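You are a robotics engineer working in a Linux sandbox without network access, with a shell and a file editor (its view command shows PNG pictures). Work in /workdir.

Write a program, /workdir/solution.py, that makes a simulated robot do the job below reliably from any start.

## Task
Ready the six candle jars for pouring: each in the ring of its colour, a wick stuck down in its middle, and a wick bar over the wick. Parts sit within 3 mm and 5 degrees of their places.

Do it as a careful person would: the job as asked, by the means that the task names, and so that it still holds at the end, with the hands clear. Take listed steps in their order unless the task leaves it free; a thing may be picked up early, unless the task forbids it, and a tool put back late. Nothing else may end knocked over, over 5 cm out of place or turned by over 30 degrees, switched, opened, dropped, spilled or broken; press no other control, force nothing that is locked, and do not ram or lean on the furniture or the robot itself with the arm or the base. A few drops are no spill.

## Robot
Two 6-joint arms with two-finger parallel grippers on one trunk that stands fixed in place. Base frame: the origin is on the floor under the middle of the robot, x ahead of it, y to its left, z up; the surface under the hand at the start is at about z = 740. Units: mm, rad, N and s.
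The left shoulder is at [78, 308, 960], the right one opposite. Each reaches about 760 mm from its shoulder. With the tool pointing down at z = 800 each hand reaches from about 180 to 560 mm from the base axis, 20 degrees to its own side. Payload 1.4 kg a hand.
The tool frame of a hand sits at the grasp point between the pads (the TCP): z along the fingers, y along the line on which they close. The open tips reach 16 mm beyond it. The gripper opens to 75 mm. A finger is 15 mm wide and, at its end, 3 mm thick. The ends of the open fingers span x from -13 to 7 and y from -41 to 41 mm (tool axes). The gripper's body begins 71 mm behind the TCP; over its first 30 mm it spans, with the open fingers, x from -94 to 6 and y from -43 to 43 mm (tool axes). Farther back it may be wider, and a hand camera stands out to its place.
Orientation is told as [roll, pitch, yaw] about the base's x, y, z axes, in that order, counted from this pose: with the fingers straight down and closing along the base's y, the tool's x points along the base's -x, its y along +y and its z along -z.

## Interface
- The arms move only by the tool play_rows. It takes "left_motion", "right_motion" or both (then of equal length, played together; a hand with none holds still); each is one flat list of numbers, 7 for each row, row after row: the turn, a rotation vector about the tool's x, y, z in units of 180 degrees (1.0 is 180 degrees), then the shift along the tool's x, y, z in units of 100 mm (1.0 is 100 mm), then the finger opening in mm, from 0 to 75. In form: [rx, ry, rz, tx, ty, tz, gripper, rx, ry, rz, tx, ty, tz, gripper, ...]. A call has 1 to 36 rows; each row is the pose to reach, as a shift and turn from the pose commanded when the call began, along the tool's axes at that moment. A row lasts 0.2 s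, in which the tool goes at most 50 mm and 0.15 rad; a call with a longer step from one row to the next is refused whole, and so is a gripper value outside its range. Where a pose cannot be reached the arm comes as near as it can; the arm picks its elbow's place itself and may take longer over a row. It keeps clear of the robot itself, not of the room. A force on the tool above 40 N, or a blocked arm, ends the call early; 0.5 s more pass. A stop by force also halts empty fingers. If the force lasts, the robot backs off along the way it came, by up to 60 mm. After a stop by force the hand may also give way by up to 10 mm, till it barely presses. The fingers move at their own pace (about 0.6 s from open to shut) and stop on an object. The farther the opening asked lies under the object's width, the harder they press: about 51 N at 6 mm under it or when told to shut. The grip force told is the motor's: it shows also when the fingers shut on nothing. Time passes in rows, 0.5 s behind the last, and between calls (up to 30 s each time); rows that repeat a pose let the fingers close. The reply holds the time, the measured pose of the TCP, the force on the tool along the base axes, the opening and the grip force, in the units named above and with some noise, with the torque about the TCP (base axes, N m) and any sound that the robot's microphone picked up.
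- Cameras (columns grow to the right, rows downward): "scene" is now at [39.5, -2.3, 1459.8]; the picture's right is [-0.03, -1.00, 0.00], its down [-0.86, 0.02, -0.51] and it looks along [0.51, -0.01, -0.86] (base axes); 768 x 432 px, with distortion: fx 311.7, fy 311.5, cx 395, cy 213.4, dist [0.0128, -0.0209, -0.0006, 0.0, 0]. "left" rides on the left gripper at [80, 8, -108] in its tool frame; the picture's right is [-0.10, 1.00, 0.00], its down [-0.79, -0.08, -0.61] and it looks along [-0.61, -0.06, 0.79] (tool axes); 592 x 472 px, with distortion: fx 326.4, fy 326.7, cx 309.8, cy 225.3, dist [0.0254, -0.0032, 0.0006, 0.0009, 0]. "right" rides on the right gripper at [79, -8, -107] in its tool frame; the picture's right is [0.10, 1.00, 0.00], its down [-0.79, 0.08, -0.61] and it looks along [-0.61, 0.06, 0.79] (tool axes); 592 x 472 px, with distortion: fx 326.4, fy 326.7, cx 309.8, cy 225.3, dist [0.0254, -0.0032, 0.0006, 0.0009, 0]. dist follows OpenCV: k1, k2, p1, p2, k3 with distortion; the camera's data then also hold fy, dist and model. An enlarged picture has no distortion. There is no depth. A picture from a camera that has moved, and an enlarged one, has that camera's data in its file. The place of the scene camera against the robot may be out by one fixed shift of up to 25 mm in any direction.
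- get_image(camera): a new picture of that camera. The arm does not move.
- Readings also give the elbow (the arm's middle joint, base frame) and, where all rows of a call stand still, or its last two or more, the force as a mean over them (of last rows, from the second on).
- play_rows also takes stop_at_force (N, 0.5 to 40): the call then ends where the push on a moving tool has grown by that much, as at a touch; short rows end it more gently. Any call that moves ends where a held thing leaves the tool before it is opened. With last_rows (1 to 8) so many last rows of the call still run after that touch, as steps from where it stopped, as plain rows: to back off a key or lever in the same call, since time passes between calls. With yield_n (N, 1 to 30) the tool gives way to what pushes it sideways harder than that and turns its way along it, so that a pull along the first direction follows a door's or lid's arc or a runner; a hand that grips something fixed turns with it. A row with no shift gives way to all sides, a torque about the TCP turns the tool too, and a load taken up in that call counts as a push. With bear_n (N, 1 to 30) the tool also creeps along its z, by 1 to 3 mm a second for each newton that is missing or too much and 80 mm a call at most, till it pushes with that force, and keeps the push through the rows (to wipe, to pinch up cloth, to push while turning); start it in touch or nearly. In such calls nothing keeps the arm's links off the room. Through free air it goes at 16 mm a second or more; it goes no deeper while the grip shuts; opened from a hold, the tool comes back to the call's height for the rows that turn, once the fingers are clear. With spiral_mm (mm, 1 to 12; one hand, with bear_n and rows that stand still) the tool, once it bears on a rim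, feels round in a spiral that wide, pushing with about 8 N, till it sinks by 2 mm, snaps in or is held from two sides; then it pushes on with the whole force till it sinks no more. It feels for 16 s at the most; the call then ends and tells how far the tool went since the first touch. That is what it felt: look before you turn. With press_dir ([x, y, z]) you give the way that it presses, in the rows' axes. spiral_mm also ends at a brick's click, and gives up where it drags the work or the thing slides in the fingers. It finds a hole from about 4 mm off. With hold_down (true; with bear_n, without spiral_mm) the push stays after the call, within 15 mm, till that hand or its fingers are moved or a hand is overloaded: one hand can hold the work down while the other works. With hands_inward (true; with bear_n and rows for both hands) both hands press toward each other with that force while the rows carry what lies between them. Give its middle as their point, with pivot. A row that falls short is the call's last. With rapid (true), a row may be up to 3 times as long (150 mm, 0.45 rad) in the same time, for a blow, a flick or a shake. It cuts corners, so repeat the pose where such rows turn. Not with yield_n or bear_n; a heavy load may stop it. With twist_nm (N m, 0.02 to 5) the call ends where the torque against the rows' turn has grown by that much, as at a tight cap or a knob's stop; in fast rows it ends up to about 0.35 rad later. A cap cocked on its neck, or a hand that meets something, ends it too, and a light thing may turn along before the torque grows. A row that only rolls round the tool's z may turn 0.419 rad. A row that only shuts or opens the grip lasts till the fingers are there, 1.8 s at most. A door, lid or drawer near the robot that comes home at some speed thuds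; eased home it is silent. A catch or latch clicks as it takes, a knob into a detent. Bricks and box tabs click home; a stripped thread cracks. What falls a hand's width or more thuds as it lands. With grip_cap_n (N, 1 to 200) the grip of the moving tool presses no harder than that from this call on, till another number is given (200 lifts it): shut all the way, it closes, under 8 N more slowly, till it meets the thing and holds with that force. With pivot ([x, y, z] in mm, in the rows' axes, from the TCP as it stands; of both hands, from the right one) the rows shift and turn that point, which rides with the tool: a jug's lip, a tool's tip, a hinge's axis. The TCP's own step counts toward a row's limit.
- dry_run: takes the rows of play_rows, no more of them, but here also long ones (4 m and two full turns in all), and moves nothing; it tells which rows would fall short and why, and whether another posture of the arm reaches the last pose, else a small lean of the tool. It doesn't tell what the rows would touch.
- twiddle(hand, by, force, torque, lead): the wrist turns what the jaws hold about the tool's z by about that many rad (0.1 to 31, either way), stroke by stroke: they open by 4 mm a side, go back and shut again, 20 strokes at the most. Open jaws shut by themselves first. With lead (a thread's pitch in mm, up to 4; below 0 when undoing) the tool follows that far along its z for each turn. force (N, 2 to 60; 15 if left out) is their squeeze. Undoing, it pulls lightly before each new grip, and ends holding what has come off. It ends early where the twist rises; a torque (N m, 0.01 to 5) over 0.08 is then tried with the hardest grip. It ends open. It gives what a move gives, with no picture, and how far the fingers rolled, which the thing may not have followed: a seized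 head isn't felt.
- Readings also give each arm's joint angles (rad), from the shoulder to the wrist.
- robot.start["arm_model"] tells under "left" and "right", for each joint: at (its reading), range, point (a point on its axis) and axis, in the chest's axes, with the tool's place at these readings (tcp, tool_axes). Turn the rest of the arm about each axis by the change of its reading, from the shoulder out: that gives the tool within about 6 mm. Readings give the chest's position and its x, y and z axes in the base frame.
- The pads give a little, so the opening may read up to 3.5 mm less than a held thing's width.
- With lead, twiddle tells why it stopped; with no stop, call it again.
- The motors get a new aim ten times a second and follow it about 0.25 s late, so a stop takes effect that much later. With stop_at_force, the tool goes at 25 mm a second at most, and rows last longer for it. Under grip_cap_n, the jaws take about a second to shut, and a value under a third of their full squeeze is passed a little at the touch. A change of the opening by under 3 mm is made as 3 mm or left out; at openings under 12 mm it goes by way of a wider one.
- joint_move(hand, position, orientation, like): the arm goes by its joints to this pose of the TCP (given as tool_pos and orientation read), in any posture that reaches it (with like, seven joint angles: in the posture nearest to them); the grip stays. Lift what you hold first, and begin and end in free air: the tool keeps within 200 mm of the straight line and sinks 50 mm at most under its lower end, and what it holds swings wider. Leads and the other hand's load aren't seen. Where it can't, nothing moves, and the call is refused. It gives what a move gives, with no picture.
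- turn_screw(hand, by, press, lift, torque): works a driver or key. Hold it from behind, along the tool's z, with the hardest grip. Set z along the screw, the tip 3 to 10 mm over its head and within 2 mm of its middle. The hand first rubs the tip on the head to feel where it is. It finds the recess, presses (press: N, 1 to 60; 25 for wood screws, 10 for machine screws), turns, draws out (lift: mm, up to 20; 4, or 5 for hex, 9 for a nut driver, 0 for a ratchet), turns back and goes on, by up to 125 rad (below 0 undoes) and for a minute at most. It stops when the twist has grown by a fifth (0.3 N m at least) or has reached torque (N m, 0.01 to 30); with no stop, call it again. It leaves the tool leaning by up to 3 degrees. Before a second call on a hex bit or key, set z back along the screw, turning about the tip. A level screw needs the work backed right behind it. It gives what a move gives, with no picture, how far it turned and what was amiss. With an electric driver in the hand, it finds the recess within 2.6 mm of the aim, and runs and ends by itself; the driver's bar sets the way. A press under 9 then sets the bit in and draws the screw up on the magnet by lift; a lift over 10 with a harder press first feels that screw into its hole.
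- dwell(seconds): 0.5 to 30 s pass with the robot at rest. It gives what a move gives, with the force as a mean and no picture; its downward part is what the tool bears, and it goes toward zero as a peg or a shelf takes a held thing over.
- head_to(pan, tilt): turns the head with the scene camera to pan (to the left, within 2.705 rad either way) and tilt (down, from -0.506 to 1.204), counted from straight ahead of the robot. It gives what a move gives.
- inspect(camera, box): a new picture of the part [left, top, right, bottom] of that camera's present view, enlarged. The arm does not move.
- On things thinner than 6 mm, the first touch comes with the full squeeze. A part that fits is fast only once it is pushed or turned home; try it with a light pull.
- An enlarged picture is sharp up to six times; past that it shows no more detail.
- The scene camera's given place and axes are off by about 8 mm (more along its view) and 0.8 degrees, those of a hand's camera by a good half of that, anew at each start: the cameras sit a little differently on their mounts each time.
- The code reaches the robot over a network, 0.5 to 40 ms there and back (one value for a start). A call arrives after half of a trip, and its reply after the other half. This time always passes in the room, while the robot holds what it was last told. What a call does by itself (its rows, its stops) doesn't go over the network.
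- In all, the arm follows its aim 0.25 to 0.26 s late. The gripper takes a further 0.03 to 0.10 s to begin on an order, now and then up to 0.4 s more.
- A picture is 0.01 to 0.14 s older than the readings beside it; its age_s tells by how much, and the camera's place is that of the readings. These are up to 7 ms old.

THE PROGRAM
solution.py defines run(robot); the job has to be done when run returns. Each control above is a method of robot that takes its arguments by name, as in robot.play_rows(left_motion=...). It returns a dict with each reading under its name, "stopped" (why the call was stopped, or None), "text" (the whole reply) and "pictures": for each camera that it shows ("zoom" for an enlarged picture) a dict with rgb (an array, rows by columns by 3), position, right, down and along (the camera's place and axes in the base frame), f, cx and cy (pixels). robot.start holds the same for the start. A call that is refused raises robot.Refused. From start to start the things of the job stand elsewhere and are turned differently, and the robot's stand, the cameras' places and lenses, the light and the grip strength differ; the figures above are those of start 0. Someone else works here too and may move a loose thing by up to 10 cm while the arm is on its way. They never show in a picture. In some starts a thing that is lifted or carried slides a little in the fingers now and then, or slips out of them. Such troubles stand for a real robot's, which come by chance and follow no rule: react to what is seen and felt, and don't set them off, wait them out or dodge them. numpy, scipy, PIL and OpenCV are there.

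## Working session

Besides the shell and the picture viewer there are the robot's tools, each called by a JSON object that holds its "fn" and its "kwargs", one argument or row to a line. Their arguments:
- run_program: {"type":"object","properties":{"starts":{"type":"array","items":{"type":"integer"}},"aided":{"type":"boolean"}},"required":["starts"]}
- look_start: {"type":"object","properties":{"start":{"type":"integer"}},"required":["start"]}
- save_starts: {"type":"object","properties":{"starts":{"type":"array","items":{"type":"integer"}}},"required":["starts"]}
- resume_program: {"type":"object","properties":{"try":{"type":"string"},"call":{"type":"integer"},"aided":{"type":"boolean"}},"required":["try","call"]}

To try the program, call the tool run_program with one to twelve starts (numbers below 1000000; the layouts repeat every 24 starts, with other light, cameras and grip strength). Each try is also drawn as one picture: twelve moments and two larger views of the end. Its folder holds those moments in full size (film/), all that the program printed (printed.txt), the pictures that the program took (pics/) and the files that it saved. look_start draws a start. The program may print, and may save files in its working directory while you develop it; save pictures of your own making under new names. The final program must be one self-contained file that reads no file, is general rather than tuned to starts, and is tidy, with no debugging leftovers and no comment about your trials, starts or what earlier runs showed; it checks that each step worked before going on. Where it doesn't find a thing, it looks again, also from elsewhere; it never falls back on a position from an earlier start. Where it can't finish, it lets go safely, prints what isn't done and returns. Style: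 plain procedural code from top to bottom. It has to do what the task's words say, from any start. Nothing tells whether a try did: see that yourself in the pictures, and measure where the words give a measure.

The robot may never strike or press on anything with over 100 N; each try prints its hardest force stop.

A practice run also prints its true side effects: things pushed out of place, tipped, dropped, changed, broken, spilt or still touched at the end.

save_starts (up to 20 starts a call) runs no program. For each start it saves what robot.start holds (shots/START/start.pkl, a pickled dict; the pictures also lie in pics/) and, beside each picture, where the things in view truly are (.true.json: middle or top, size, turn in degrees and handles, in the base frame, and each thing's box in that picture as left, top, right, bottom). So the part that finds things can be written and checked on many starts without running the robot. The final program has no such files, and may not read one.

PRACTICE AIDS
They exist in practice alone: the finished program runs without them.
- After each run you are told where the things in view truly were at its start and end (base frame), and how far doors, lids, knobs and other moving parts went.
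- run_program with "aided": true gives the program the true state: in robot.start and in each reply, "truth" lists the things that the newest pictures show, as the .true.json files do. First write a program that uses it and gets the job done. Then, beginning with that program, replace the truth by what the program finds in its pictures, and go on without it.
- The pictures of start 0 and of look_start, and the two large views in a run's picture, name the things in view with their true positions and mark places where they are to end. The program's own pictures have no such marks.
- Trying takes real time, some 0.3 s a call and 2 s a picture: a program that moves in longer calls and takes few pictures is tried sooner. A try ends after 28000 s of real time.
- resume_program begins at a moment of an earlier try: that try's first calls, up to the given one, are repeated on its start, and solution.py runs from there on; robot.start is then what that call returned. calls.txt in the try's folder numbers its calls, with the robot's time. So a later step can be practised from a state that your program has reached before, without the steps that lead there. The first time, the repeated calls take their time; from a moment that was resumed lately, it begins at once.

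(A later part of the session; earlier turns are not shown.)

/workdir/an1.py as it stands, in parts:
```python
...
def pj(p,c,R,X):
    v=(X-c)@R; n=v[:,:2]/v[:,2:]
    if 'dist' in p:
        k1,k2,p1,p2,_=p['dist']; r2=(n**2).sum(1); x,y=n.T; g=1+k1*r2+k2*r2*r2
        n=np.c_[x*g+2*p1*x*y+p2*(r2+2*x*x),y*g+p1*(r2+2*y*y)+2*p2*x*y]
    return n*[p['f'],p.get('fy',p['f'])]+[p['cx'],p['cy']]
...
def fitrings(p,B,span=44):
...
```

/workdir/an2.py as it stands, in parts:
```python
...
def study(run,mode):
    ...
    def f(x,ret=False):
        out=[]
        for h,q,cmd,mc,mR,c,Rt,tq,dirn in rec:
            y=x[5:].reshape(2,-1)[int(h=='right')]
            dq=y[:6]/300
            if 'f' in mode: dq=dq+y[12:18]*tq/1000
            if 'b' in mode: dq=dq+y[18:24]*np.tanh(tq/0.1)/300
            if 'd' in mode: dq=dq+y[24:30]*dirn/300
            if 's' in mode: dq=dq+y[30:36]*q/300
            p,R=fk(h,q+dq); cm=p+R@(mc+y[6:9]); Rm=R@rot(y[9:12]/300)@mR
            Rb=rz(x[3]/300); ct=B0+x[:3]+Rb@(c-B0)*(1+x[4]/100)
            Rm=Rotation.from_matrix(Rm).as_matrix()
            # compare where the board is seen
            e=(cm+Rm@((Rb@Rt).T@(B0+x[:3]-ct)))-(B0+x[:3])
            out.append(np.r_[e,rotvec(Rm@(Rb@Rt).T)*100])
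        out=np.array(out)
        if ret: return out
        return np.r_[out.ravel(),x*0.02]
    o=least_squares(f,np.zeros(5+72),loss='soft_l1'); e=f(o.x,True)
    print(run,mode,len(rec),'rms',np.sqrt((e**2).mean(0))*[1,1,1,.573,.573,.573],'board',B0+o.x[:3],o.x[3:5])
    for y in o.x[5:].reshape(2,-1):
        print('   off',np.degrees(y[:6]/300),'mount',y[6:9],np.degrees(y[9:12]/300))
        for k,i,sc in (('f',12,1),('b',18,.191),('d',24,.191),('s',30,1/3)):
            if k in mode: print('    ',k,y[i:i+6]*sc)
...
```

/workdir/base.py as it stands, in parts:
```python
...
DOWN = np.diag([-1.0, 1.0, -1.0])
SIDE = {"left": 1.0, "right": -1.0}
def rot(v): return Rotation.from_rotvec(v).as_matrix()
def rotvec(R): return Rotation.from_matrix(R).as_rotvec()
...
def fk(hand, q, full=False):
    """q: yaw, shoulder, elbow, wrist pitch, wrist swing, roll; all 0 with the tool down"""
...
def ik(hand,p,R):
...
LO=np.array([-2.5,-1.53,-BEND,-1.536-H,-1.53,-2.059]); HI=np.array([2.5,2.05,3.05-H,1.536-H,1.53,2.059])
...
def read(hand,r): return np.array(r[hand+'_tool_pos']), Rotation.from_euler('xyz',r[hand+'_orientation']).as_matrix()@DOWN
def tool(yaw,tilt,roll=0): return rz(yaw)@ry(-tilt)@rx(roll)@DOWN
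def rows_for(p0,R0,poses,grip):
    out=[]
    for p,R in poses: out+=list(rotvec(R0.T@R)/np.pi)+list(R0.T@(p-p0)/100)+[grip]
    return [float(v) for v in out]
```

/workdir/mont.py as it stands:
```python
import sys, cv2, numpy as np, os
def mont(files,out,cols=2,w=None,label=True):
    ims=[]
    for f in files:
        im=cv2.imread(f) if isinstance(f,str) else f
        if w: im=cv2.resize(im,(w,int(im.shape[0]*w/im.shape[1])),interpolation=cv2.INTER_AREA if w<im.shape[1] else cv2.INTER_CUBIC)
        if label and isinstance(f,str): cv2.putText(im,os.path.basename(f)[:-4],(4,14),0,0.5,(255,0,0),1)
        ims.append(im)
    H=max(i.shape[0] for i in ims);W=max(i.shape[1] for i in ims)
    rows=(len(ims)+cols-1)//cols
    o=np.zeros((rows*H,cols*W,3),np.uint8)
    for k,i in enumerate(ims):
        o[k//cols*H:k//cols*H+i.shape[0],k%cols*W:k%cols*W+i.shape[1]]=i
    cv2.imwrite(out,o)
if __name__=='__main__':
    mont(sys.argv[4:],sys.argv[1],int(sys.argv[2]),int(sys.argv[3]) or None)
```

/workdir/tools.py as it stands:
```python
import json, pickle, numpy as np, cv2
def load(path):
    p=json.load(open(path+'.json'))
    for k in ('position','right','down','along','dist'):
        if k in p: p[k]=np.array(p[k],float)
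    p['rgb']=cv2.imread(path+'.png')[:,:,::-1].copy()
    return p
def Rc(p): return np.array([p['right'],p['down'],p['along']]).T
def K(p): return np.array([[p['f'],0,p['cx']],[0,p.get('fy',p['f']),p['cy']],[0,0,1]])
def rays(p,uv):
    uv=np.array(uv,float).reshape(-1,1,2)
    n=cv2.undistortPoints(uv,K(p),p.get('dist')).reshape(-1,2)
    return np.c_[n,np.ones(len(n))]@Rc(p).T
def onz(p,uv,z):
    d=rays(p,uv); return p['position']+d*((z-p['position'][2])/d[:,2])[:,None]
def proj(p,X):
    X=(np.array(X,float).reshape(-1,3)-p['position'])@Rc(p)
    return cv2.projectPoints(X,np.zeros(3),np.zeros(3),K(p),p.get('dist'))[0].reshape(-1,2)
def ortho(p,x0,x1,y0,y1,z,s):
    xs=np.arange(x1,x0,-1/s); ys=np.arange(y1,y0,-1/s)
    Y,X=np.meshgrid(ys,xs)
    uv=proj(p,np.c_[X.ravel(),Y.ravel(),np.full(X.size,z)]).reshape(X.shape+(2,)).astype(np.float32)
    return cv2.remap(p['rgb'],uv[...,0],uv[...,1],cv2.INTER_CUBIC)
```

```bash
cd /workdir; python3 - <<'EOF'
import re
s=open('an2.py').read()
s=s.replace("return np.r_[out.ravel(),x*0.02]","w=np.full(77,.02); w[5+9:5+12]=w[41+9:41+12]=.3; return np.r_[out.ravel(),x*w]")
s=s.replace("    for y in o.x[5:]","    print('  mean',e[:30].mean(0),e[30:].mean(0),'std',e[:30].std(0),e[30:].std(0))\n    for y in o.x[5:]")
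s=s.replace("p,R=fk(h,q+dq);","p,R=fk(h,q+dq)\n            if 't' in mode: Rt0=rot(np.r_[y[30:32],0]/300); S=np.array([60,300*SIDE[h],900]); p=S+Rt0@(p-S)+y[32:35]; R=Rt0@R\n            pass;")
s=s.replace("if 'f' in mode","if 't' in mode and ret: pass\n            if 'f' in mode").replace("('s',30,1/3))","('s',30,1/3),('t',30,1))")
open('an2.py','w').write(s)
EOF
python3 an2.py fd,fdt 006_start0 006_start24
```

```text
006_start0 fd 60 rms [0.36 0.36 0.35 0.19 0.2  0.1 ] board [ 518.92 -106.33  759.02] [ 3.75 -0.16]
  mean [ 0.02  0.01 -0.   -0.26  0.27 -0.04] [ 0.   -0.01 -0.01  0.26  0.15  0.04] std [0.45 0.38 0.4  0.21 0.27 0.17] [0.24 0.34 0.29 0.21 0.26 0.17]
   off [ 0.59  0.   -0.41  1.23  0.35  0.38] mount [ 2.28 -1.65 -1.4 ] [-0.03  0.01  0.01]
     f [-0.    0.63  0.68  6.37 18.53  0.02]
     d [-0.15 -0.03  0.   -0.01 -0.03 -0.03]
   off [ 0.88 -0.84  0.68 -1.19 -0.4   4.71] mount [  8.65   0.56 -10.12] [ 0.17 -0.34 -0.02]
     f [-0.    0.82  0.24  3.36 -6.14  0.03]
     d [-0.16 -0.04 -0.01 -0.02 -0.04 -0.02]
006_start0 fdt 60 rms [0.24 0.3  0.25 0.05 0.04 0.05] board [ 523.87 -112.72  760.72] [ 0.89 -0.35]
  mean [-0.01 -0.01  0.   -0.    0.   -0.  ] [-0.  0. -0. -0.  0.  0.] std [0.26 0.32 0.29 0.09 0.07 0.08] [0.22 0.28 0.19 0.1  0.08 0.1 ]
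   off [ 0.11  0.54 -0.64  1.38  0.26  0.59] mount [ 1.15  0.49 -2.28] [ 0.34  0.14 -0.  ]
     f [ 0.    0.65  1.15  5.27 23.71 -0.44]
     d [-0.15 -0.03  0.   -0.01 -0.02 -0.05]
     t [ 0.27 -5.1   8.28 -3.88 -1.62 -0.  ]
   off [ 0.22  0.2   0.29 -1.14 -0.34  4.69] mount [ 7.98 -0.7  -9.01] [-0.08 -0.25 -0.02]
     f [-0.    0.75  0.95  6.03 17.16 -0.1 ]
     d [-0.15 -0.04 -0.01 -0.03 -0.03 -0.03]
     t [ 0.05 -5.77  2.7  -0.4   0.9   0.  ]
006_start24 fd 60 rms [0.39 0.4  0.4  0.2  0.2  0.11] board [ 520.49 -107.75  758.5 ] [ 2.79 -0.08]
  mean [ 0.   -0.   -0.01 -0.28  0.29 -0.04] [ 0.   -0.   -0.01  0.28  0.14  0.04] std [0.47 0.41 0.45 0.23 0.27 0.17] [0.28 0.39 0.35 0.19 0.27 0.18]
   off [ 0.42  0.27 -0.55  1.25  0.36 -0.03] mount [  6.8   -4.78 -10.56] [-0.47 -0.32  0.  ]
     f [-0.    0.42  0.88  5.15 15.11  0.  ]
     d [-0.16 -0.03 -0.   -0.01 -0.06 -0.03]
   off [ 0.62 -0.56  0.41 -1.14 -0.29  4.69] mount [ 5.83  2.3  -6.68] [-0.02 -0.14 -0.02]
     f [-0.    0.59  0.66  2.9  -6.38  0.26]
     d [-0.15 -0.04 -0.01 -0.02 -0.03 -0.03]
006_start24 fdt 60 rms [0.3  0.36 0.26 0.07 0.05 0.07] board [ 525.02 -113.23  760.34] [ 0.34 -0.24]
  mean [-0.02 -0.01  0.   -0.    0.   -0.  ] [ 0.    0.01 -0.   -0.    0.    0.  ] std [0.34 0.35 0.3  0.1  0.06 0.13] [0.26 0.36 0.23 0.13 0.11 0.13]
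   off [ 0.01  0.86 -0.86  1.4   0.26  0.22] mount [  5.55  -2.44 -11.65] [-0.08 -0.17  0.  ]
     f [ 0.    0.44  1.55  3.75 19.79 -0.57]
     d [-0.16 -0.03  0.   -0.01 -0.05 -0.06]
     t [ 0.27 -5.51  7.26 -3.54 -1.8  -0.  ]
   off [ 0.05  0.27  0.09 -1.12 -0.23  4.65] mount [ 5.38  1.01 -5.62] [-0.27 -0.08 -0.02]
     f [ 0.    0.54  1.36  5.01 13.19  0.12]
     d [-0.14 -0.05 -0.01 -0.03 -0.03 -0.04]
     t [-0.49 -4.8   2.6  -0.22  1.45  0.  ]
```

```bash
cd /workdir
python3 - <<'EOF'
from base import *
import pickle
np.set_printoptions(precision=2,suppress=True,linewidth=170)
for run in ('006_start0','006_start24'):
  L=pickle.load(open(f'runs/{run}/log.pkl','rb'))
  for hand in SIDE:
    E=[];T=[]
    for h,r in L:
        if h!=hand: continue
        p,R=read(h,r); q=ik(h,p,R); _,_,P,A=fk(h,q,True)
        F=np.array(r[h+'_wrist_force']);M=np.array(r[h+'_wrist_torque'])
        T.append([A[j]@(np.cross((p-P[j])/1000,F)+M) for j in range(6)]);E.append(r['cmd']-q)
    E=np.array(E);T=np.array(T)
    print(hand,'K',np.array([np.polyfit(E[:,j],T[:,j],1)[0] for j in range(6)]),'corr',np.array([np.corrcoef(E[:,j],T[:,j])[0,1] for j in range(6)]))
    print('   mrad hi',np.percentile(E,85,axis=0)*1000,'lo',np.percentile(E,15,axis=0)*1000,'tau',np.percentile(np.abs(T),70,axis=0))
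EOF
cat > exp2.py <<'EOF'
import pickle
def run(robot):
    log=[]; cmd={}
    park={h:np.array([0.9*SIDE[h],-0.2,0.2,-0.25,0,0]) for h in SIDE}
    for h in SIDE:
        p,R=fk(h,park[h]); robot.joint_move(hand=h,position=[float(v) for v in p],orientation=[float(v) for v in Rotation.from_matrix(R@DOWN).as_euler('xyz')]); cmd[h]=park[h]
    robot.head_to(pan=0,tilt=0.98)
    def goq(h,q,g=75,hold=1):
        q0=cmd[h]; n=int(np.ceil(max(np.abs(q-q0).sum()/0.13,np.linalg.norm(fk(h,q)[0]-fk(h,q0)[0])/35,1)))
        qs=[q0+(q-q0)*(i+1)/n for i in range(n)]
        for i in range(0,n,30):
            part=qs[i:i+30]
            r=robot.play_rows(**{h+'_motion':rows_for(*fk(h,cmd[h]),[fk(h,x) for x in part+[part[-1]]*hold],g)}); cmd[h]=part[-1]
            if r['stopped']: print(r['stopped'])
        r['cmd']=q
        return r
    def snap(tag,r,cam,box=None):
        im=robot.get_image(camera=cam) if box is None else robot.inspect(camera=cam,box=box)
        log.append((tag,dict(r,pictures=im['pictures'])))
    sc=robot.get_image(camera='scene')['pictures']['scene']
    log.append(('board',robot.inspect(camera='scene',box=[365,160,515,245])))
    def px(X):
        v=X-sc['position']; return np.array([v@sc['right'],v@sc['down']])/(v@sc['along'])*sc['f']+[sc['cx'],sc['cy']]
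    h='right'
    for tag,p,z,x,g in (('side',[400,0,1000],[0,1,0],[.8,0,.6],75),('sidec',[400,0,1000],[0,1,0],[.8,0,.6],0),('front',[400,0,1000],[0,1,0],[.6,0,-.8],75),('frontc',[400,0,1000],[0,1,0],[.6,0,-.8],0),('g17',[400,0,1000],[0,1,0],[.6,0,-.8],17)):
        p=np.array(p,float); z=np.array(z,float); x=np.array(x); 
        R=np.c_[x,np.cross(z,x),z]; q=ik(h,p,R)
        if q is None or (q<LO).any() or (q>HI).any():
            R=np.c_[-x,np.cross(z,-x),z]; q=ik(h,p,R)
        print(tag,q)
        r=goq(h,q,g,4); u=px(p-z*90)
        snap(tag,r,'scene',[int(u[0]-100),int(u[1]-75),int(u[0]+100),int(u[1]+75)])
    # close views of the parts
    for tag,p,yaw,tilt,box in (('bar',[600,-318,800],0,.45,[150,0,450,240]),('bar2',[620,-318,790],0,.6,[200,80,420,250]),('wick',[300,-360,860],0,0.0,[150,0,450,240]),('jar',[330,-108,860],0.6,-.35,[150,0,450,240])):
        p=np.array(p,float)
        goq(h,ik(h,p+[-30,0,110],tool(yaw,tilt)))
        r=goq(h,ik(h,p,tool(yaw,tilt))); snap(tag,r,h); snap(tag+'z',r,h,box)
        goq(h,ik(h,p+[-30,0,110],tool(yaw,tilt)))
    # small steps of the first joint
    q=ik(h,np.array([470,-150,880.]),tool(.3,.1)); goq(h,q-[.05,0,0,0,0,0])
    for d in (0,-3,-6,-9,-12,-15,-12,-8,-4,0):
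        r=goq(h,q+[d/1000,0,0,0,0,0]); snap('j1',r,h)
    for g in (40,17,0):
        r=goq(h,q,g,4); snap('tips%d'%g,r,h,[200,130,420,305])
    r=goq(h,q,75,4); snap('tips75',r,h,[200,130,420,305])
    pickle.dump(log,open('log.pkl','wb'))
EOF
(cat base.py exp2.py) > solution.py
```

```text
left K [ -51.84   24.49 -104.6    43.18    4.54   -9.05] corr [-0.54  0.53 -0.8   0.33  0.28 -0.43]
   mrad hi [ 5.12 14.37  9.96  8.8  10.95  9.16] lo [ -6.57 -18.26 -11.22 -10.04  -9.58  -9.71] tau [0.52 0.74 1.64 1.47 0.17 0.17]
right K [ -15.03   15.61 -126.09   38.42    0.71    0.16] corr [-0.17  0.27 -0.8   0.27  0.07  0.01]
   mrad hi [ 5.45 14.47  9.45  9.82  9.97  8.5 ] lo [ -4.84 -15.68 -13.19  -7.42  -9.67  -8.98] tau [0.38 0.83 1.77 1.33 0.09 0.16]
left K [-50.54  28.04 -97.4   63.15   2.16 -10.89] corr [-0.46  0.46 -0.66  0.43  0.11 -0.54]
   mrad hi [ 6.16 11.81 11.99  9.02 11.21 10.62] lo [ -6.07 -16.85 -13.01 -10.62 -11.28  -8.96] tau [0.57 1.03 1.99 1.69 0.17 0.19]
right K [ -29.28   19.79 -101.36   24.12    1.12   -3.57] corr [-0.32  0.4  -0.75  0.17  0.08 -0.16]
   mrad hi [ 5.   16.59 12.11 10.42 11.82 10.14] lo [ -5.85 -17.64 -14.95 -10.1   -8.93  -7.57] tau [0.46 0.77 1.63 1.26 0.15 0.15]
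```

{"fn": "run_program", "kwargs": {
  "starts": [0],
  "aided": true
}}

```text
start 0: the program ran to its end; ended at 83 s after 66 calls; force stops 0; side effects: none; picture: runs/007_start0/film.png
truly, at the start (base frame, mm): candle jar middle [517.0, 211.0, 770.0], turned -45.0 degrees; tabbed wick middle [377.0, -306.0, 789.0], turned -108.0 degrees; wick bar middle [559.0, -293.0, 747.0], turned 13.0 degrees; candle jar middle [303.0, -108.0, 770.0], turned 122.0 degrees; tabbed wick middle [359.0, -363.0, 789.0], turned -108.0 degrees; wick bar middle [562.0, -372.0, 747.0], turned 5.0 degrees; candle jar middle [685.0, 166.0, 770.0], turned -120.0 degrees; tabbed wick middle [340.0, -420.0, 789.0], turned -108.0 degrees; wick bar middle [663.0, -318.0, 747.0], turned -85.0 degrees; candle jar middle [578.0, 342.0, 770.0], turned -28.0 degrees; tabbed wick middle [434.0, -324.0, 789.0], turned -108.0 degrees; wick bar middle [560.0, -430.0, 747.0], turned 10.0 degrees; candle jar middle [350.0, 404.0, 770.0], turned -88.0 degrees; tabbed wick middle [416.0, -381.0, 789.0], turned -108.0 degrees; wick bar middle [656.0, -503.0, 747.0], turned -13.0 degrees; candle jar middle [402.0, 80.0, 770.0], turned 150.0 degrees
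truly, at the end (base frame, mm): candle jar middle [517.0, 211.0, 770.0], turned -45.0 degrees; tabbed wick middle [377.0, -306.0, 789.0], turned -108.0 degrees; wick bar middle [559.0, -293.0, 747.0], turned 13.0 degrees; candle jar middle [303.0, -108.0, 770.0], turned 122.0 degrees; tabbed wick middle [359.0, -363.0, 789.0], turned -108.0 degrees; wick bar middle [562.0, -372.0, 747.0], turned 5.0 degrees; candle jar middle [685.0, 166.0, 770.0], turned -120.0 degrees; tabbed wick middle [340.0, -420.0, 789.0], turned -108.0 degrees; wick bar middle [663.0, -318.0, 747.0], turned -85.0 degrees; candle jar middle [578.0, 342.0, 770.0], turned -28.0 degrees; tabbed wick middle [434.0, -324.0, 789.0], turned -108.0 degrees; wick bar middle [560.0, -430.0, 747.0], turned 10.0 degrees; candle jar middle [350.0, 404.0, 770.0], turned -88.0 degrees; tabbed wick middle [416.0, -381.0, 789.0], turned -108.0 degrees; wick bar middle [656.0, -503.0, 747.0], turned -13.0 degrees; candle jar middle [402.0, 80.0, 770.0], turned 150.0 degrees
side [ 0.34231464  0.46263444  0.51628062 -2.54971138  1.22848169 -0.92729522]
sidec [ 0.34231464  0.46263444  0.51628062 -2.54971138  1.22848169 -0.92729522]
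front [ 0.40300449  0.2669665   0.76471786 -2.60248068  1.16779184  0.64350111]
frontc [ 0.40300449  0.2669665   0.76471786 -2.60248068  1.16779184  0.64350111]
g17 [ 0.40300449  0.2669665   0.76471786 -2.60248068  1.16779184  0.64350111]
```

```bash
cd /workdir; cat > an3.py <<'EOF'
from an1 import *
from mont import mont
L=dict(pickle.load(open('runs/007_start0/log.pkl','rb')))
p=L['board']['pictures']['zoom']
c,R,med,n,b=fitrings(p,np.array([523.9,-112.7,760.]),span=100)
print(c-p['position'],np.degrees(rotvec(R@Rc(p).T)),med,n,b)
ims=[]
for tag in ('side','sidec','front','frontc'):
    r=L[tag]; p=r['pictures']['zoom']; q=ik('right',*read('right',r))+np.radians([.22,.2,.29,-1.14,-.34,4.69])
    t,T=fk('right',q)
    s=3; zs=np.arange(-270,30,1/s); xs=np.arange(110,-120,-1/s) if 'side' in tag else np.arange(115,-115,-1/s)
    Z,X=np.meshgrid(zs,xs)
    P=np.c_[X.ravel(),0*X.ravel(),Z.ravel()] if 'side' in tag else np.c_[0*X.ravel(),X.ravel(),Z.ravel()]
    print(tag,T.T@(c-t))
    uv=pj(p,c,R,t+P@T.T).reshape(X.shape+(2,)).astype(np.float32)
    im=cv2.remap(p['rgb'],uv[...,0],uv[...,1],cv2.INTER_CUBIC)[:,:,::-1]
    im=(255*(im/255.)**.55).astype(np.uint8).copy()
    for z in range(-260,30,20):
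        for x in range(-100,101,20):
            cv2.circle(im,(int((z-zs[0])*s),int((xs[0]-x)*s)),1 if x and z else 2,(0,0,255),-1)
        cv2.putText(im,str(z),(int((z-zs[0])*s)-15,12),0,.4,(255,0,0))
    for x in range(-100,101,20): cv2.putText(im,str(x),(0,int((xs[0]-x)*s)+4),0,.4,(255,0,0))
    ims.append(im)
mont(ims,'v/a.png',2)
EOF
python3 an3.py
```

```text
[ -2.74  -7.55 -20.63] [ 1.11 -0.38 -0.41] 0.14577840530151384 464 0.16295036517006614
side [-34.72 571.37 -10.86]
sidec [-33.79 571.95  -8.53]
front [-572.65  -21.65   -7.1 ]
frontc [-572.35  -26.68   -8.87]
```

View /workdir/v/a.png

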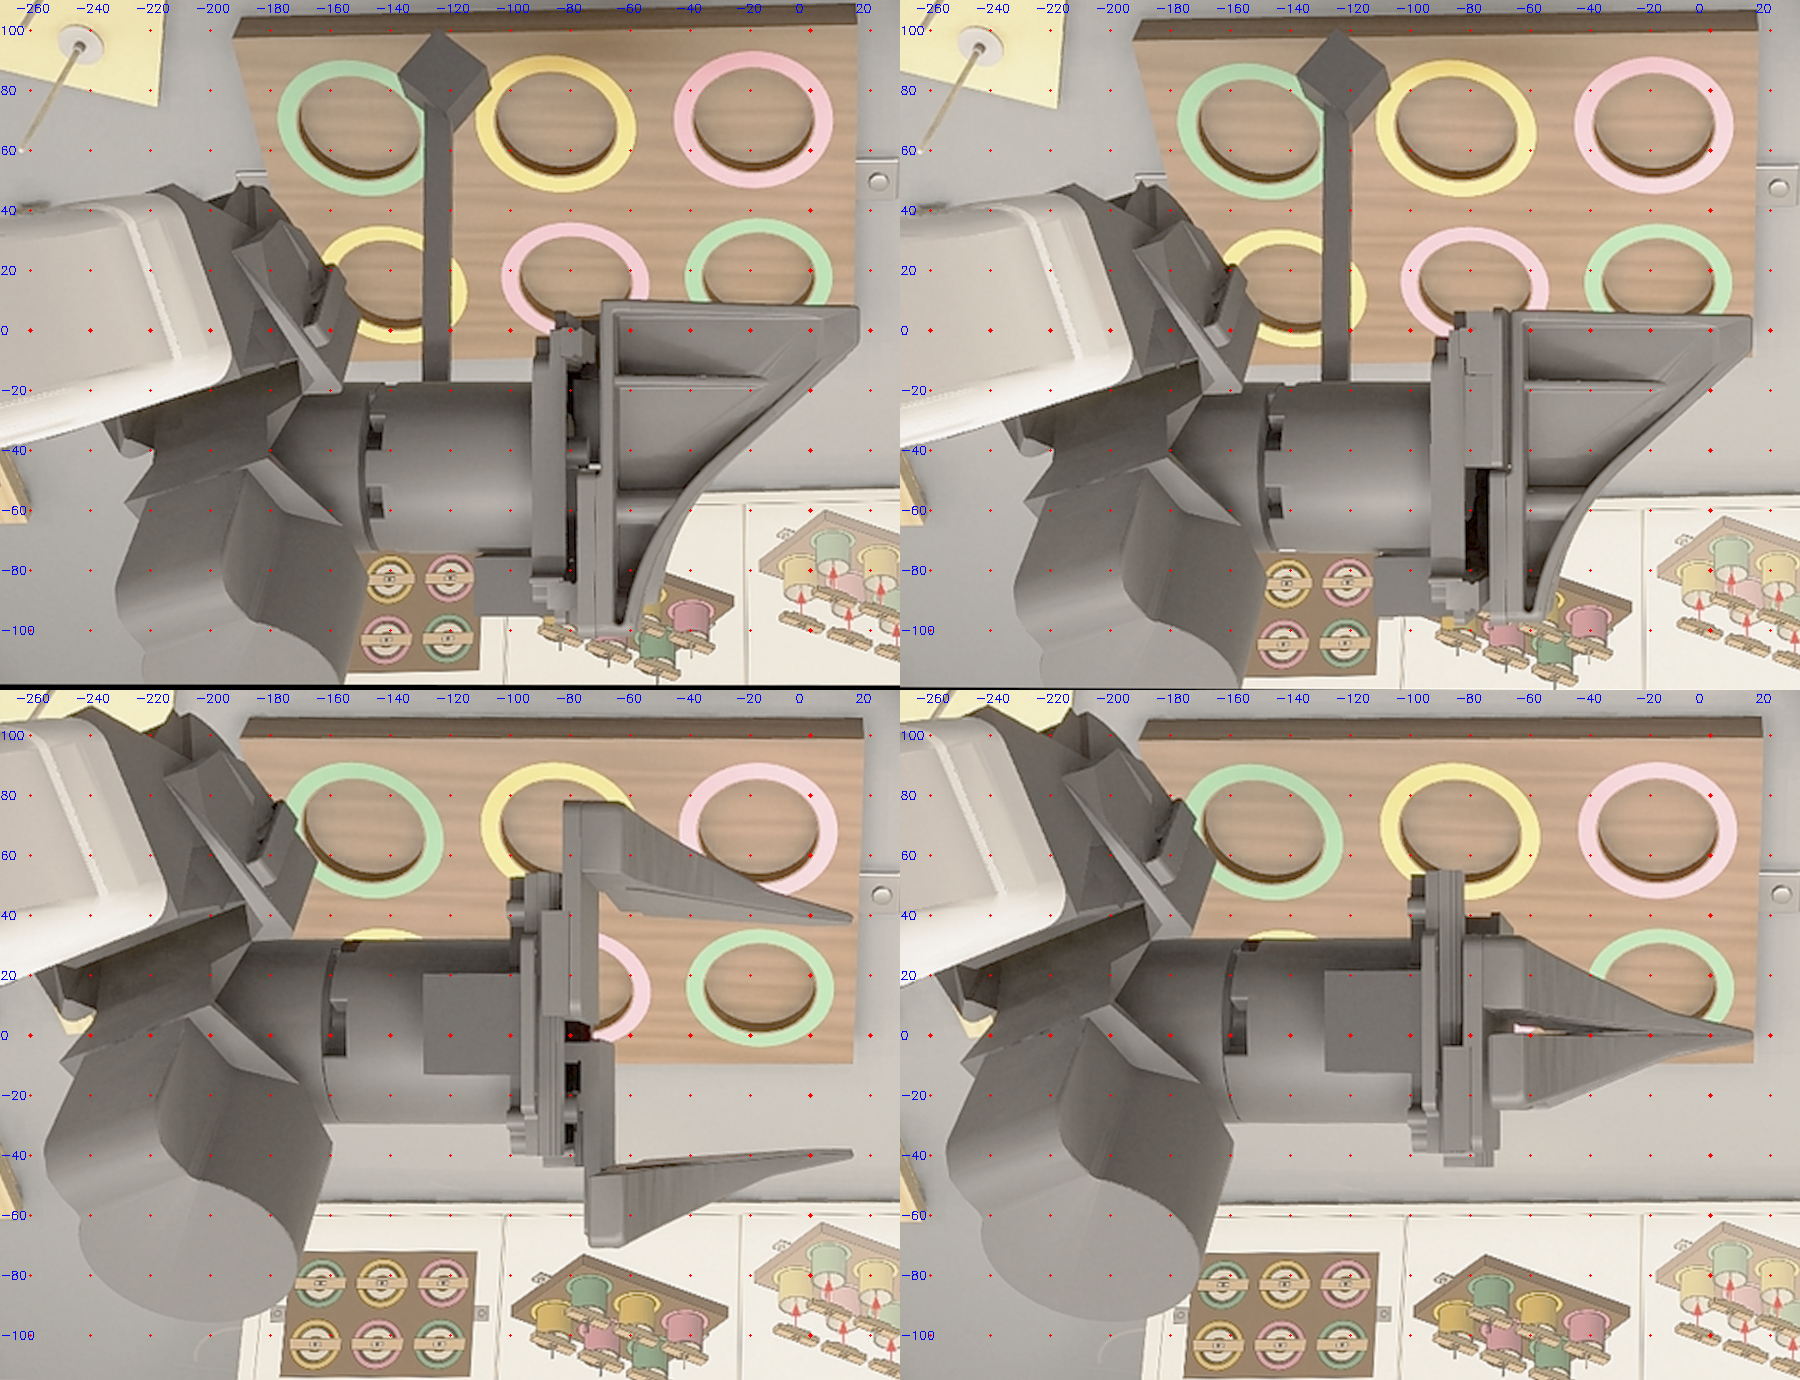

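```bash
cd /workdir
python3 - <<'EOF'
from an1 import *
from mont import mont
LL=pickle.load(open('runs/007_start0/log.pkl','rb')); L=dict(LL)
mont([L[t]['pictures']['zoom']['rgb'][:,:,::-1] for t in ('barz','bar2z','wickz','jarz','tips75','tips0')],'v/a.png',3)
for t,r in LL:
    if t=='j1':
        p=r['pictures']['right']; c,R,med,n,b=fitrings(p,np.array([523.9,-112.7,760.]))
        P,T=read('right',r); q=ik('right',P,T)
        tt=c+R@Rc(p).T@(P-p['position'])
        print((r['cmd']-q)*1000,q[0]*1000,tt-P,np.degrees(rotvec(R@Rc(p).T)),r['right_wrist_force'],n)
EOF
```

```text
[ 366.08  192.06 -219.27  157.92  -83.38 -109.29] -18.32663942505547 [-6.74 -6.37  9.71] [-1.49 -1.65  4.37] [-1.5, -0.4, -0.1] 403
[ 363.08  192.11 -218.96  157.55  -83.38 -109.29] -18.32663942505547 [-6.9  -6.34  9.6 ] [-1.49 -1.65  4.36] [1.0, -0.4, -0.1] 397
[ 362.13  194.16 -223.08  160.49  -84.68 -110.31] -20.374879257329525 [-6.78 -5.69  9.81] [-1.48 -1.66  4.47] [0.3, -0.2, -0.5] 403
[ 361.01  194.96 -224.75  161.36  -84.65 -110.19] -22.25499811214558 [-6.68 -4.73  9.79] [-1.5  -1.63  4.56] [0.5, 0.2, 0.2] 403
[ 358.87  193.57 -222.26  154.36  -84.02 -109.16] -23.109709821224747 [-6.88 -4.54  9.89] [-1.44 -1.66  4.65] [-4.0, 1.3, -1.3] 410
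[ 356.59  193.66 -222.41  154.52  -83.74 -107.91] -23.829486547755298 [-6.98 -4.43  9.9 ] [-1.45 -1.68  4.65] [-3.8, 0.2, -0.3] 405
[ 359.35  193.26 -221.77  154.3   -83.68 -107.67] -23.592848746348842 [-6.95 -4.58  9.98] [-1.45 -1.67  4.64] [-3.5, 0.6, -2.0] 405
[ 361.46  193.39 -221.22  154.45  -84.22 -109.73] -21.7065570291403 [-6.61 -5.16  9.9 ] [-1.44 -1.62  4.51] [-1.6, 0.4, 0.1] 413
[ 364.08  193.42 -221.67  154.98  -83.91 -108.37] -20.31984284690834 [-6.68 -5.76  9.92] [-1.45 -1.62  4.44] [-1.9, 0.0, -0.7] 408
[ 366.18  192.91 -220.01  152.83  -83.87 -108.49] -18.42489034613483 [-6.89 -6.62  9.94] [-1.45 -1.63  4.36] [-2.0, -0.6, -1.0] 401
```

View /workdir/v/a.png

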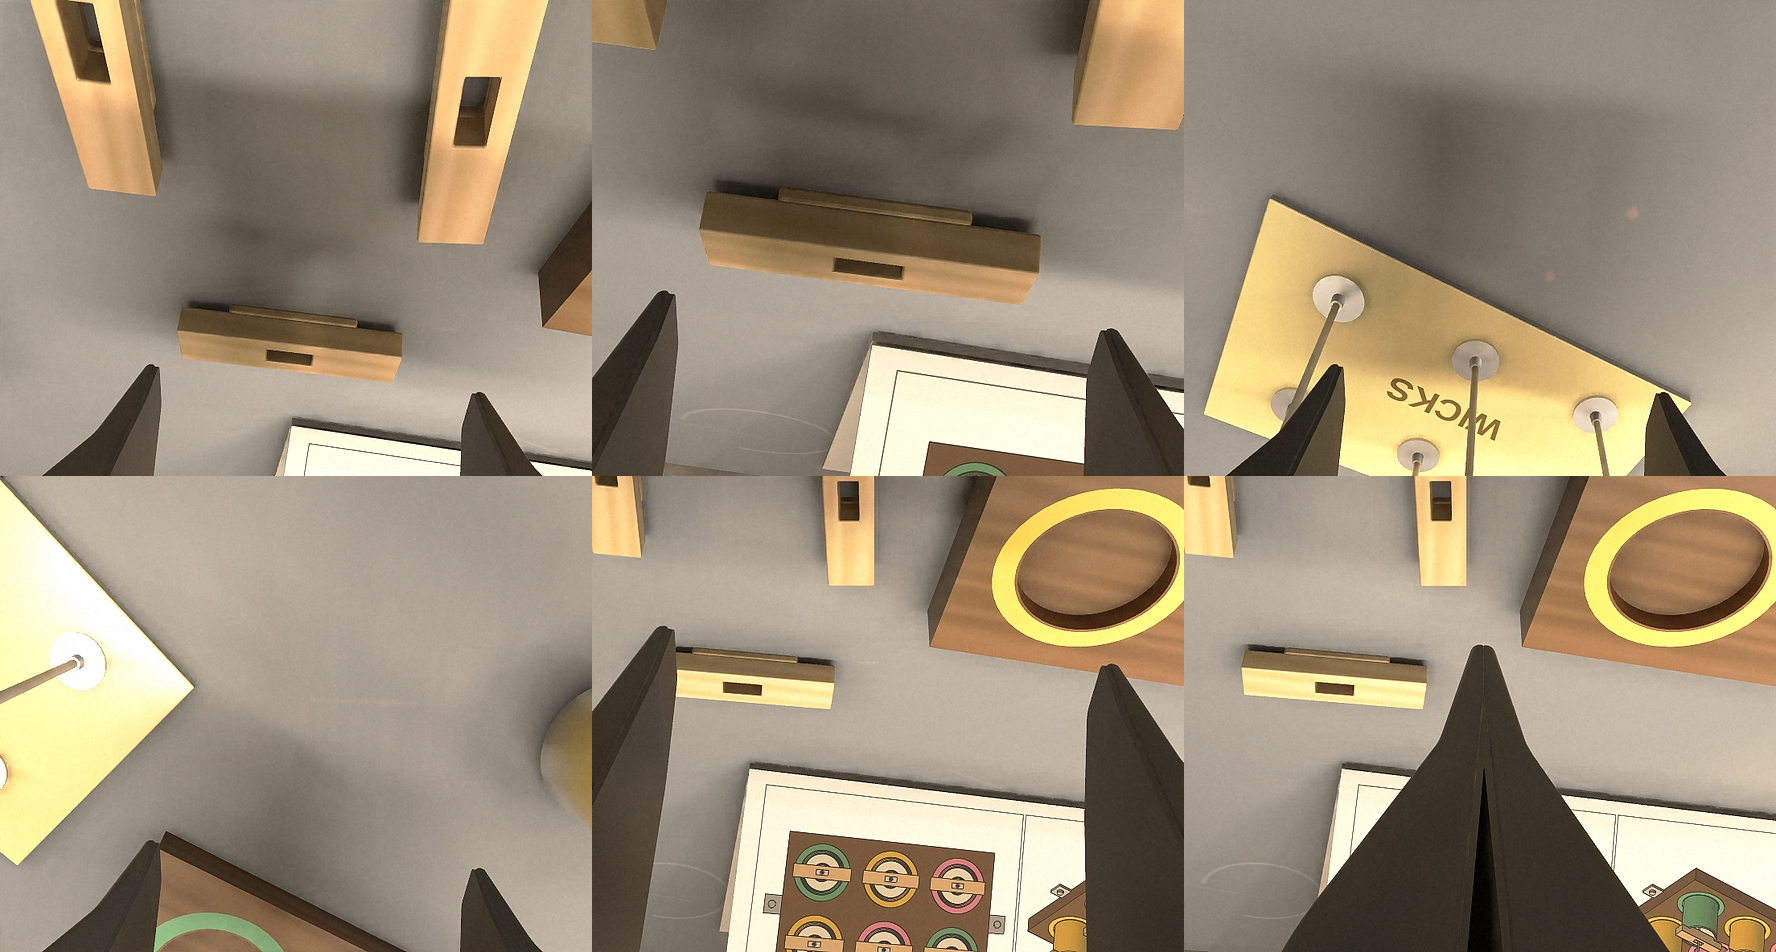

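```bash
cd /workdir; python3 - <<'EOF'
from an1 import *
LL=pickle.load(open('runs/007_start0/log.pkl','rb'))
for t,r in LL[1:15]:
    P,T=read('right',r); q=ik('right',P,T); print(t,r['time_s'],(r['cmd']-q)*1000, r['cmd'], [l for l in r['text'].split('\n') if not l.startswith(('left','right_','chest','head','time'))])
EOF
sed -n 15,45p runs/007_start0/calls.txt | tr '\n' ';'
```

```text
side 16.3 [ 3.75  9.63  3.96  2.82 12.9   2.88] [ 0.34  0.46  0.52 -2.55  1.23 -0.93] ["right joints allow a turn about the tool's z of: [1.047, -2.967]"]
sidec 18.7 [2.82 4.23 3.12 9.4  6.86 8.23] [ 0.34  0.46  0.52 -2.55  1.23 -0.93] ["right joints allow a turn about the tool's z of: [1.047, -2.967]"]
front 23.5 [  4.61 -10.14   9.59  -8.34  -8.88   5.5 ] [ 0.4   0.27  0.76 -2.6   1.17  0.64] ["right joints allow a turn about the tool's z of: [2.618, -1.396]"]
frontc 25.5 [ 3.14 -7.81  4.37 -3.88 -1.39 -2.02] [ 0.4   0.27  0.76 -2.6   1.17  0.64] ["right joints allow a turn about the tool's z of: [2.618, -1.396]"]
g17 27.3 [ 2.94 -7.11  5.23 -8.53 -2.79 -4.86] [ 0.4   0.27  0.76 -2.6   1.17  0.64] ["right joints allow a turn about the tool's z of: [2.618, -1.396]"]
bar 39.3 [-2.79 16.08  4.79 -4.06 -5.78 -6.17] [-0.04  0.95 -0.4  -1.    0.02  0.03] ["right joints allow a turn about the tool's z of: [2.094, -2.094]"]
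barz 39.3 [-2.79 16.08  4.79 -4.06 -5.78 -6.17] [-0.04  0.95 -0.4  -1.    0.02  0.03] ["right joints allow a turn about the tool's z of: [2.094, -2.094]"]
bar2 44.4 [ -1.11  15.27  -2.3  -18.09  -3.39  -8.29] [-0.04  0.93 -0.26 -1.27  0.02  0.03] ["right joints allow a turn about the tool's z of: [2.094, -2.094]"]
bar2z 44.4 [ -1.11  15.27  -2.3  -18.09  -3.39  -8.29] [-0.04  0.93 -0.26 -1.27  0.02  0.03] ["right joints allow a turn about the tool's z of: [2.094, -2.094]"]
wick 53.1 [ 5.41 12.03  8.62 -6.05 -8.25 -3.39] [-0.21  0.18  0.55 -0.73 -0.    0.21] ["right joints allow a turn about the tool's z of: [2.443, -1.92]"]
wickz 53.1 [ 5.41 12.03  8.62 -6.05 -8.25 -3.39] [-0.21  0.18  0.55 -0.73 -0.    0.21] ["right joints allow a turn about the tool's z of: [2.443, -1.92]"]
jar 61.0 [ 342.71  235.91 -252.7   173.27   -4.96  -96.31] [ 0.61  0.82 -0.3  -0.17  0.   -0.01] ["right joints allow a turn about the tool's z of: [2.269, -1.92]"]
jarz 61.0 [ 342.71  235.91 -252.7   173.27   -4.96  -96.31] [ 0.61  0.82 -0.3  -0.17  0.   -0.01] ["right joints allow a turn about the tool's z of: [2.269, -1.92]"]
j1 66.5 [ 366.08  192.06 -219.27  157.92  -83.38 -109.29] [ 0.35  0.78 -0.44 -0.44 -0.   -0.05] ["right joints allow a turn about the tool's z of: [2.094, -2.094]"]
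15 27.3 s play_rows;16 27.3 s inspect;17 34.0 s play_rows;18 37.6 s play_rows;19 39.3 s play_rows;20 39.4 s get_image;21 39.4 s inspect;22 41.1 s play_rows;23 42.7 s play_rows;24 44.4 s play_rows;25 44.5 s get_image;26 44.5 s inspect;27 46.2 s play_rows;28 50.8 s play_rows;29 53.1 s play_rows;30 53.1 s get_image;31 53.2 s inspect;32 55.5 s play_rows;33 59.1 s play_rows;34 61.0 s play_rows;35 61.0 s get_image;36 61.1 s inspect;37 63.0 s play_rows;38 65.6 s play_rows;39 66.5 s play_rows;40 66.5 s get_image;41 67.5 s play_rows;42 67.5 s get_image;43 68.5 s play_rows;44 68.5 s get_image;45 69.4 s play_rows;
```

```bash
cd /workdir
cat > exp3.py <<'EOF'
import pickle
def run(robot):
    np.set_printoptions(precision=1,suppress=True,linewidth=200)
    log=[]; cmd={}
    park={h:np.array([0.9*SIDE[h],-0.2,0.2,-0.25,0,0]) for h in SIDE}
    for h in SIDE:
        p,R=fk(h,park[h]); robot.joint_move(hand=h,position=[float(v) for v in p],orientation=[float(v) for v in Rotation.from_matrix(R@DOWN).as_euler('xyz')]); cmd[h]=park[h]
    def goq(h,q,g=75,hold=0,n=None,tag=''):
        q0=cmd[h]; n=n or int(np.ceil(max(np.abs(q-q0).sum()/0.13,np.linalg.norm(fk(h,q)[0]-fk(h,q0)[0])/35,1)))
        qs=[q0+(q-q0)*(i+1)/n for i in range(n)]
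        for i in range(0,n,30):
            part=qs[i:i+30]
            r=robot.play_rows(**{h+'_motion':rows_for(*fk(h,cmd[h]),[fk(h,x) for x in part+[part[-1]]*hold],g)}); cmd[h]=part[-1]
            if r['stopped']: print(r['stopped'])
        qq=ik(h,*read(h,r)); log.append((tag,h,r['time_s'],q.copy(),qq,read(h,r)[0],r[h+'_wrist_force'],r[h+'_wrist_torque']))
        return qq
    h='right'
    q0=ik(h,np.array([570,-50,930.]),tool(.46,.55))
    goq(h,q0,tag='arr')
    for i in range(6): goq(h,q0,tag='hold')
    for i in range(3): goq(h,q0,hold=10,tag='holdlong')
    for j in range(5):
        for d in (6,12,18,24,30,33,36,30,24,18,12,6,0,-6,-9,-12,0):
            q=q0.copy(); q[j]+=d/1000; goq(h,q,tag='step%d'%j)
    rng=np.random.default_rng(0)
    D=np.array([5,14,11,9,9,9])/1000
    for trial in range(16):
        y=rng.uniform(-250,50); x=rng.choice([478,571]); R=tool(np.arctan2(y+300,x-60),.6)
        goq(h,ik(h,np.array([x,y,960.]),R),tag='up')
        qs=ik(h,np.array([x,y,900.]),R); mode=trial%2
        q=goq(h,qs,n=4,tag='first'); errs=[fk(h,q)[0]-fk(h,qs)[0]]
        for it in range(7):
            e=qs-q
            if mode==0: c=cmd[h]+e
            else: c=np.where(np.abs(e)>.0008,np.where((cmd[h]-q)*np.sign(e)>D*.7,cmd[h]+e,qs+.7*D*np.sign(e)),cmd[h])
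            q=goq(h,c,tag='it%d'%mode); errs.append(fk(h,q)[0]-fk(h,qs)[0])
        print(mode,np.linalg.norm(errs,axis=1))
    pickle.dump(log,open('log.pkl','wb'))
EOF
(cat base.py exp3.py) > solution.py
```

```text
(no output)
```

{"fn": "run_program", "kwargs": {
  "starts": [3]
}}

```text
start 3: the program crashed; ended at 109 s after 125 calls; force stops 0; side effects: none; picture: runs/008_start3/film.png
truly, at the start (base frame, mm): candle jar middle [319.0, 328.0, 770.0], turned -21.0 degrees; tabbed wick middle [345.0, -209.0, 789.0], turned -109.0 degrees; wick bar middle [600.0, -210.0, 747.0], turned -5.0 degrees; candle jar middle [355.0, 40.0, 770.0], turned -156.0 degrees; tabbed wick middle [326.0, -266.0, 789.0], turned -109.0 degrees; wick bar middle [568.0, -252.0, 747.0], turned -1.0 degrees; candle jar middle [493.0, 372.0, 770.0], turned -174.0 degrees; tabbed wick middle [306.0, -323.0, 789.0], turned -109.0 degrees; wick bar middle [521.0, -307.0, 747.0], turned 15.0 degrees; candle jar middle [505.0, 233.0, 770.0], turned -49.0 degrees; tabbed wick middle [402.0, -229.0, 789.0], turned -109.0 degrees; wick bar middle [504.0, -383.0, 747.0], turned -24.0 degrees; candle jar middle [728.0, 324.0, 770.0], turned -63.0 degrees; tabbed wick middle [383.0, -286.0, 789.0], turned -109.0 degrees; wick bar middle [674.0, -332.0, 747.0], turned -17.0 degrees; candle jar middle [635.0, 302.0, 770.0], turned 92.0 degrees
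truly, at the end (base frame, mm): candle jar middle [319.0, 328.0, 770.0], turned -21.0 degrees; tabbed wick middle [345.0, -209.0, 789.0], turned -109.0 degrees; wick bar middle [600.0, -210.0, 747.0], turned -5.0 degrees; candle jar middle [355.0, 40.0, 770.0], turned -156.0 degrees; tabbed wick middle [326.0, -266.0, 789.0], turned -109.0 degrees; wick bar middle [568.0, -252.0, 747.0], turned -1.0 degrees; candle jar middle [493.0, 372.0, 770.0], turned -174.0 degrees; tabbed wick middle [306.0, -323.0, 789.0], turned -109.0 degrees; wick bar middle [521.0, -307.0, 747.0], turned 15.0 degrees; candle jar middle [505.0, 233.0, 770.0], turned -49.0 degrees; tabbed wick middle [402.0, -229.0, 789.0], turned -109.0 degrees; wick bar middle [504.0, -383.0, 747.0], turned -24.0 degrees; candle jar middle [728.0, 324.0, 770.0], turned -63.0 degrees; tabbed wick middle [383.0, -286.0, 789.0], turned -109.0 degrees; wick bar middle [674.0, -332.0, 747.0], turned -17.0 degrees; candle jar middle [635.0, 302.0, 770.0], turned 92.0 degrees
0 [7.3 4.6 1.9 1.3 1.1 4.2 4.4 1.2]
1 [5.3 1.2 3.  0.8 0.9 0.8 2.1 0.5]
0 [7.2 0.8 1.1 1.1 0.9 1.6 1.1 1.1]
Traceback (most recent call last):
  File "solution.py", line 77, in run
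    goq(h,ik(h,np.array([x,y,960.]),R),tag='up')
    ~~~^^^^^^^^^^^^^^^^^^^^^^^^^^^^^^^^^^^^^^^^^
  File "solution.py", line 57, in goq
    q0=cmd[h]; n=n or int(np.ceil(max(np.abs(q-q0).sum()/0.13,np.linalg.norm(fk(h,q)[0]-fk(h,q0)[0])/35,1)))
                                             ~^~~
TypeError: unsupported operand type(s) for -: 'NoneType' and 'float'
```

```bash
cd /workdir; python3 - <<'EOF'
import pickle,numpy as np,glob
np.set_printoptions(precision=1,suppress=True,linewidth=200)
L=pickle.load(open(sorted(glob.glob('runs/*_start3/log.pkl'))[-1],'rb'))
q0=L[0][3]
for l in L[:10]: print(l[0],l[2],(l[4]-q0)*1000,l[5])
for j in range(5):
    S=[l for l in L if l[0]=='step%d'%j]
    print(j,'cmd',np.array([(l[3]-q0)[j]*1000 for l in S]));print('   q ',np.array([(l[4]-q0)[j]*1000 for l in S])); print('  others std',np.std([(l[4]-q0)*1000 for l in S],axis=0))
EOF
```

```text
Traceback (most recent call last):
  File "<stdin>", line 3, in <module>
IndexError: list index out of range
```

```bash
cd /workdir; sed -i 's/y=rng.uniform(-250,50)/y=rng.uniform(-250,0)/; s/\[x,y,960.\]/[x,y,930.]/; s/\[x,y,900.\]/[x,y,875.]/; s/    log=\[\]; cmd={}/    import time; T0=time.time(); log=[]; cmd={}/; s/    pickle.dump/    print(time.time()-T0); pickle.dump/' exp3.py; (cat base.py exp3.py) > solution.py
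```

```text
(no output)
```

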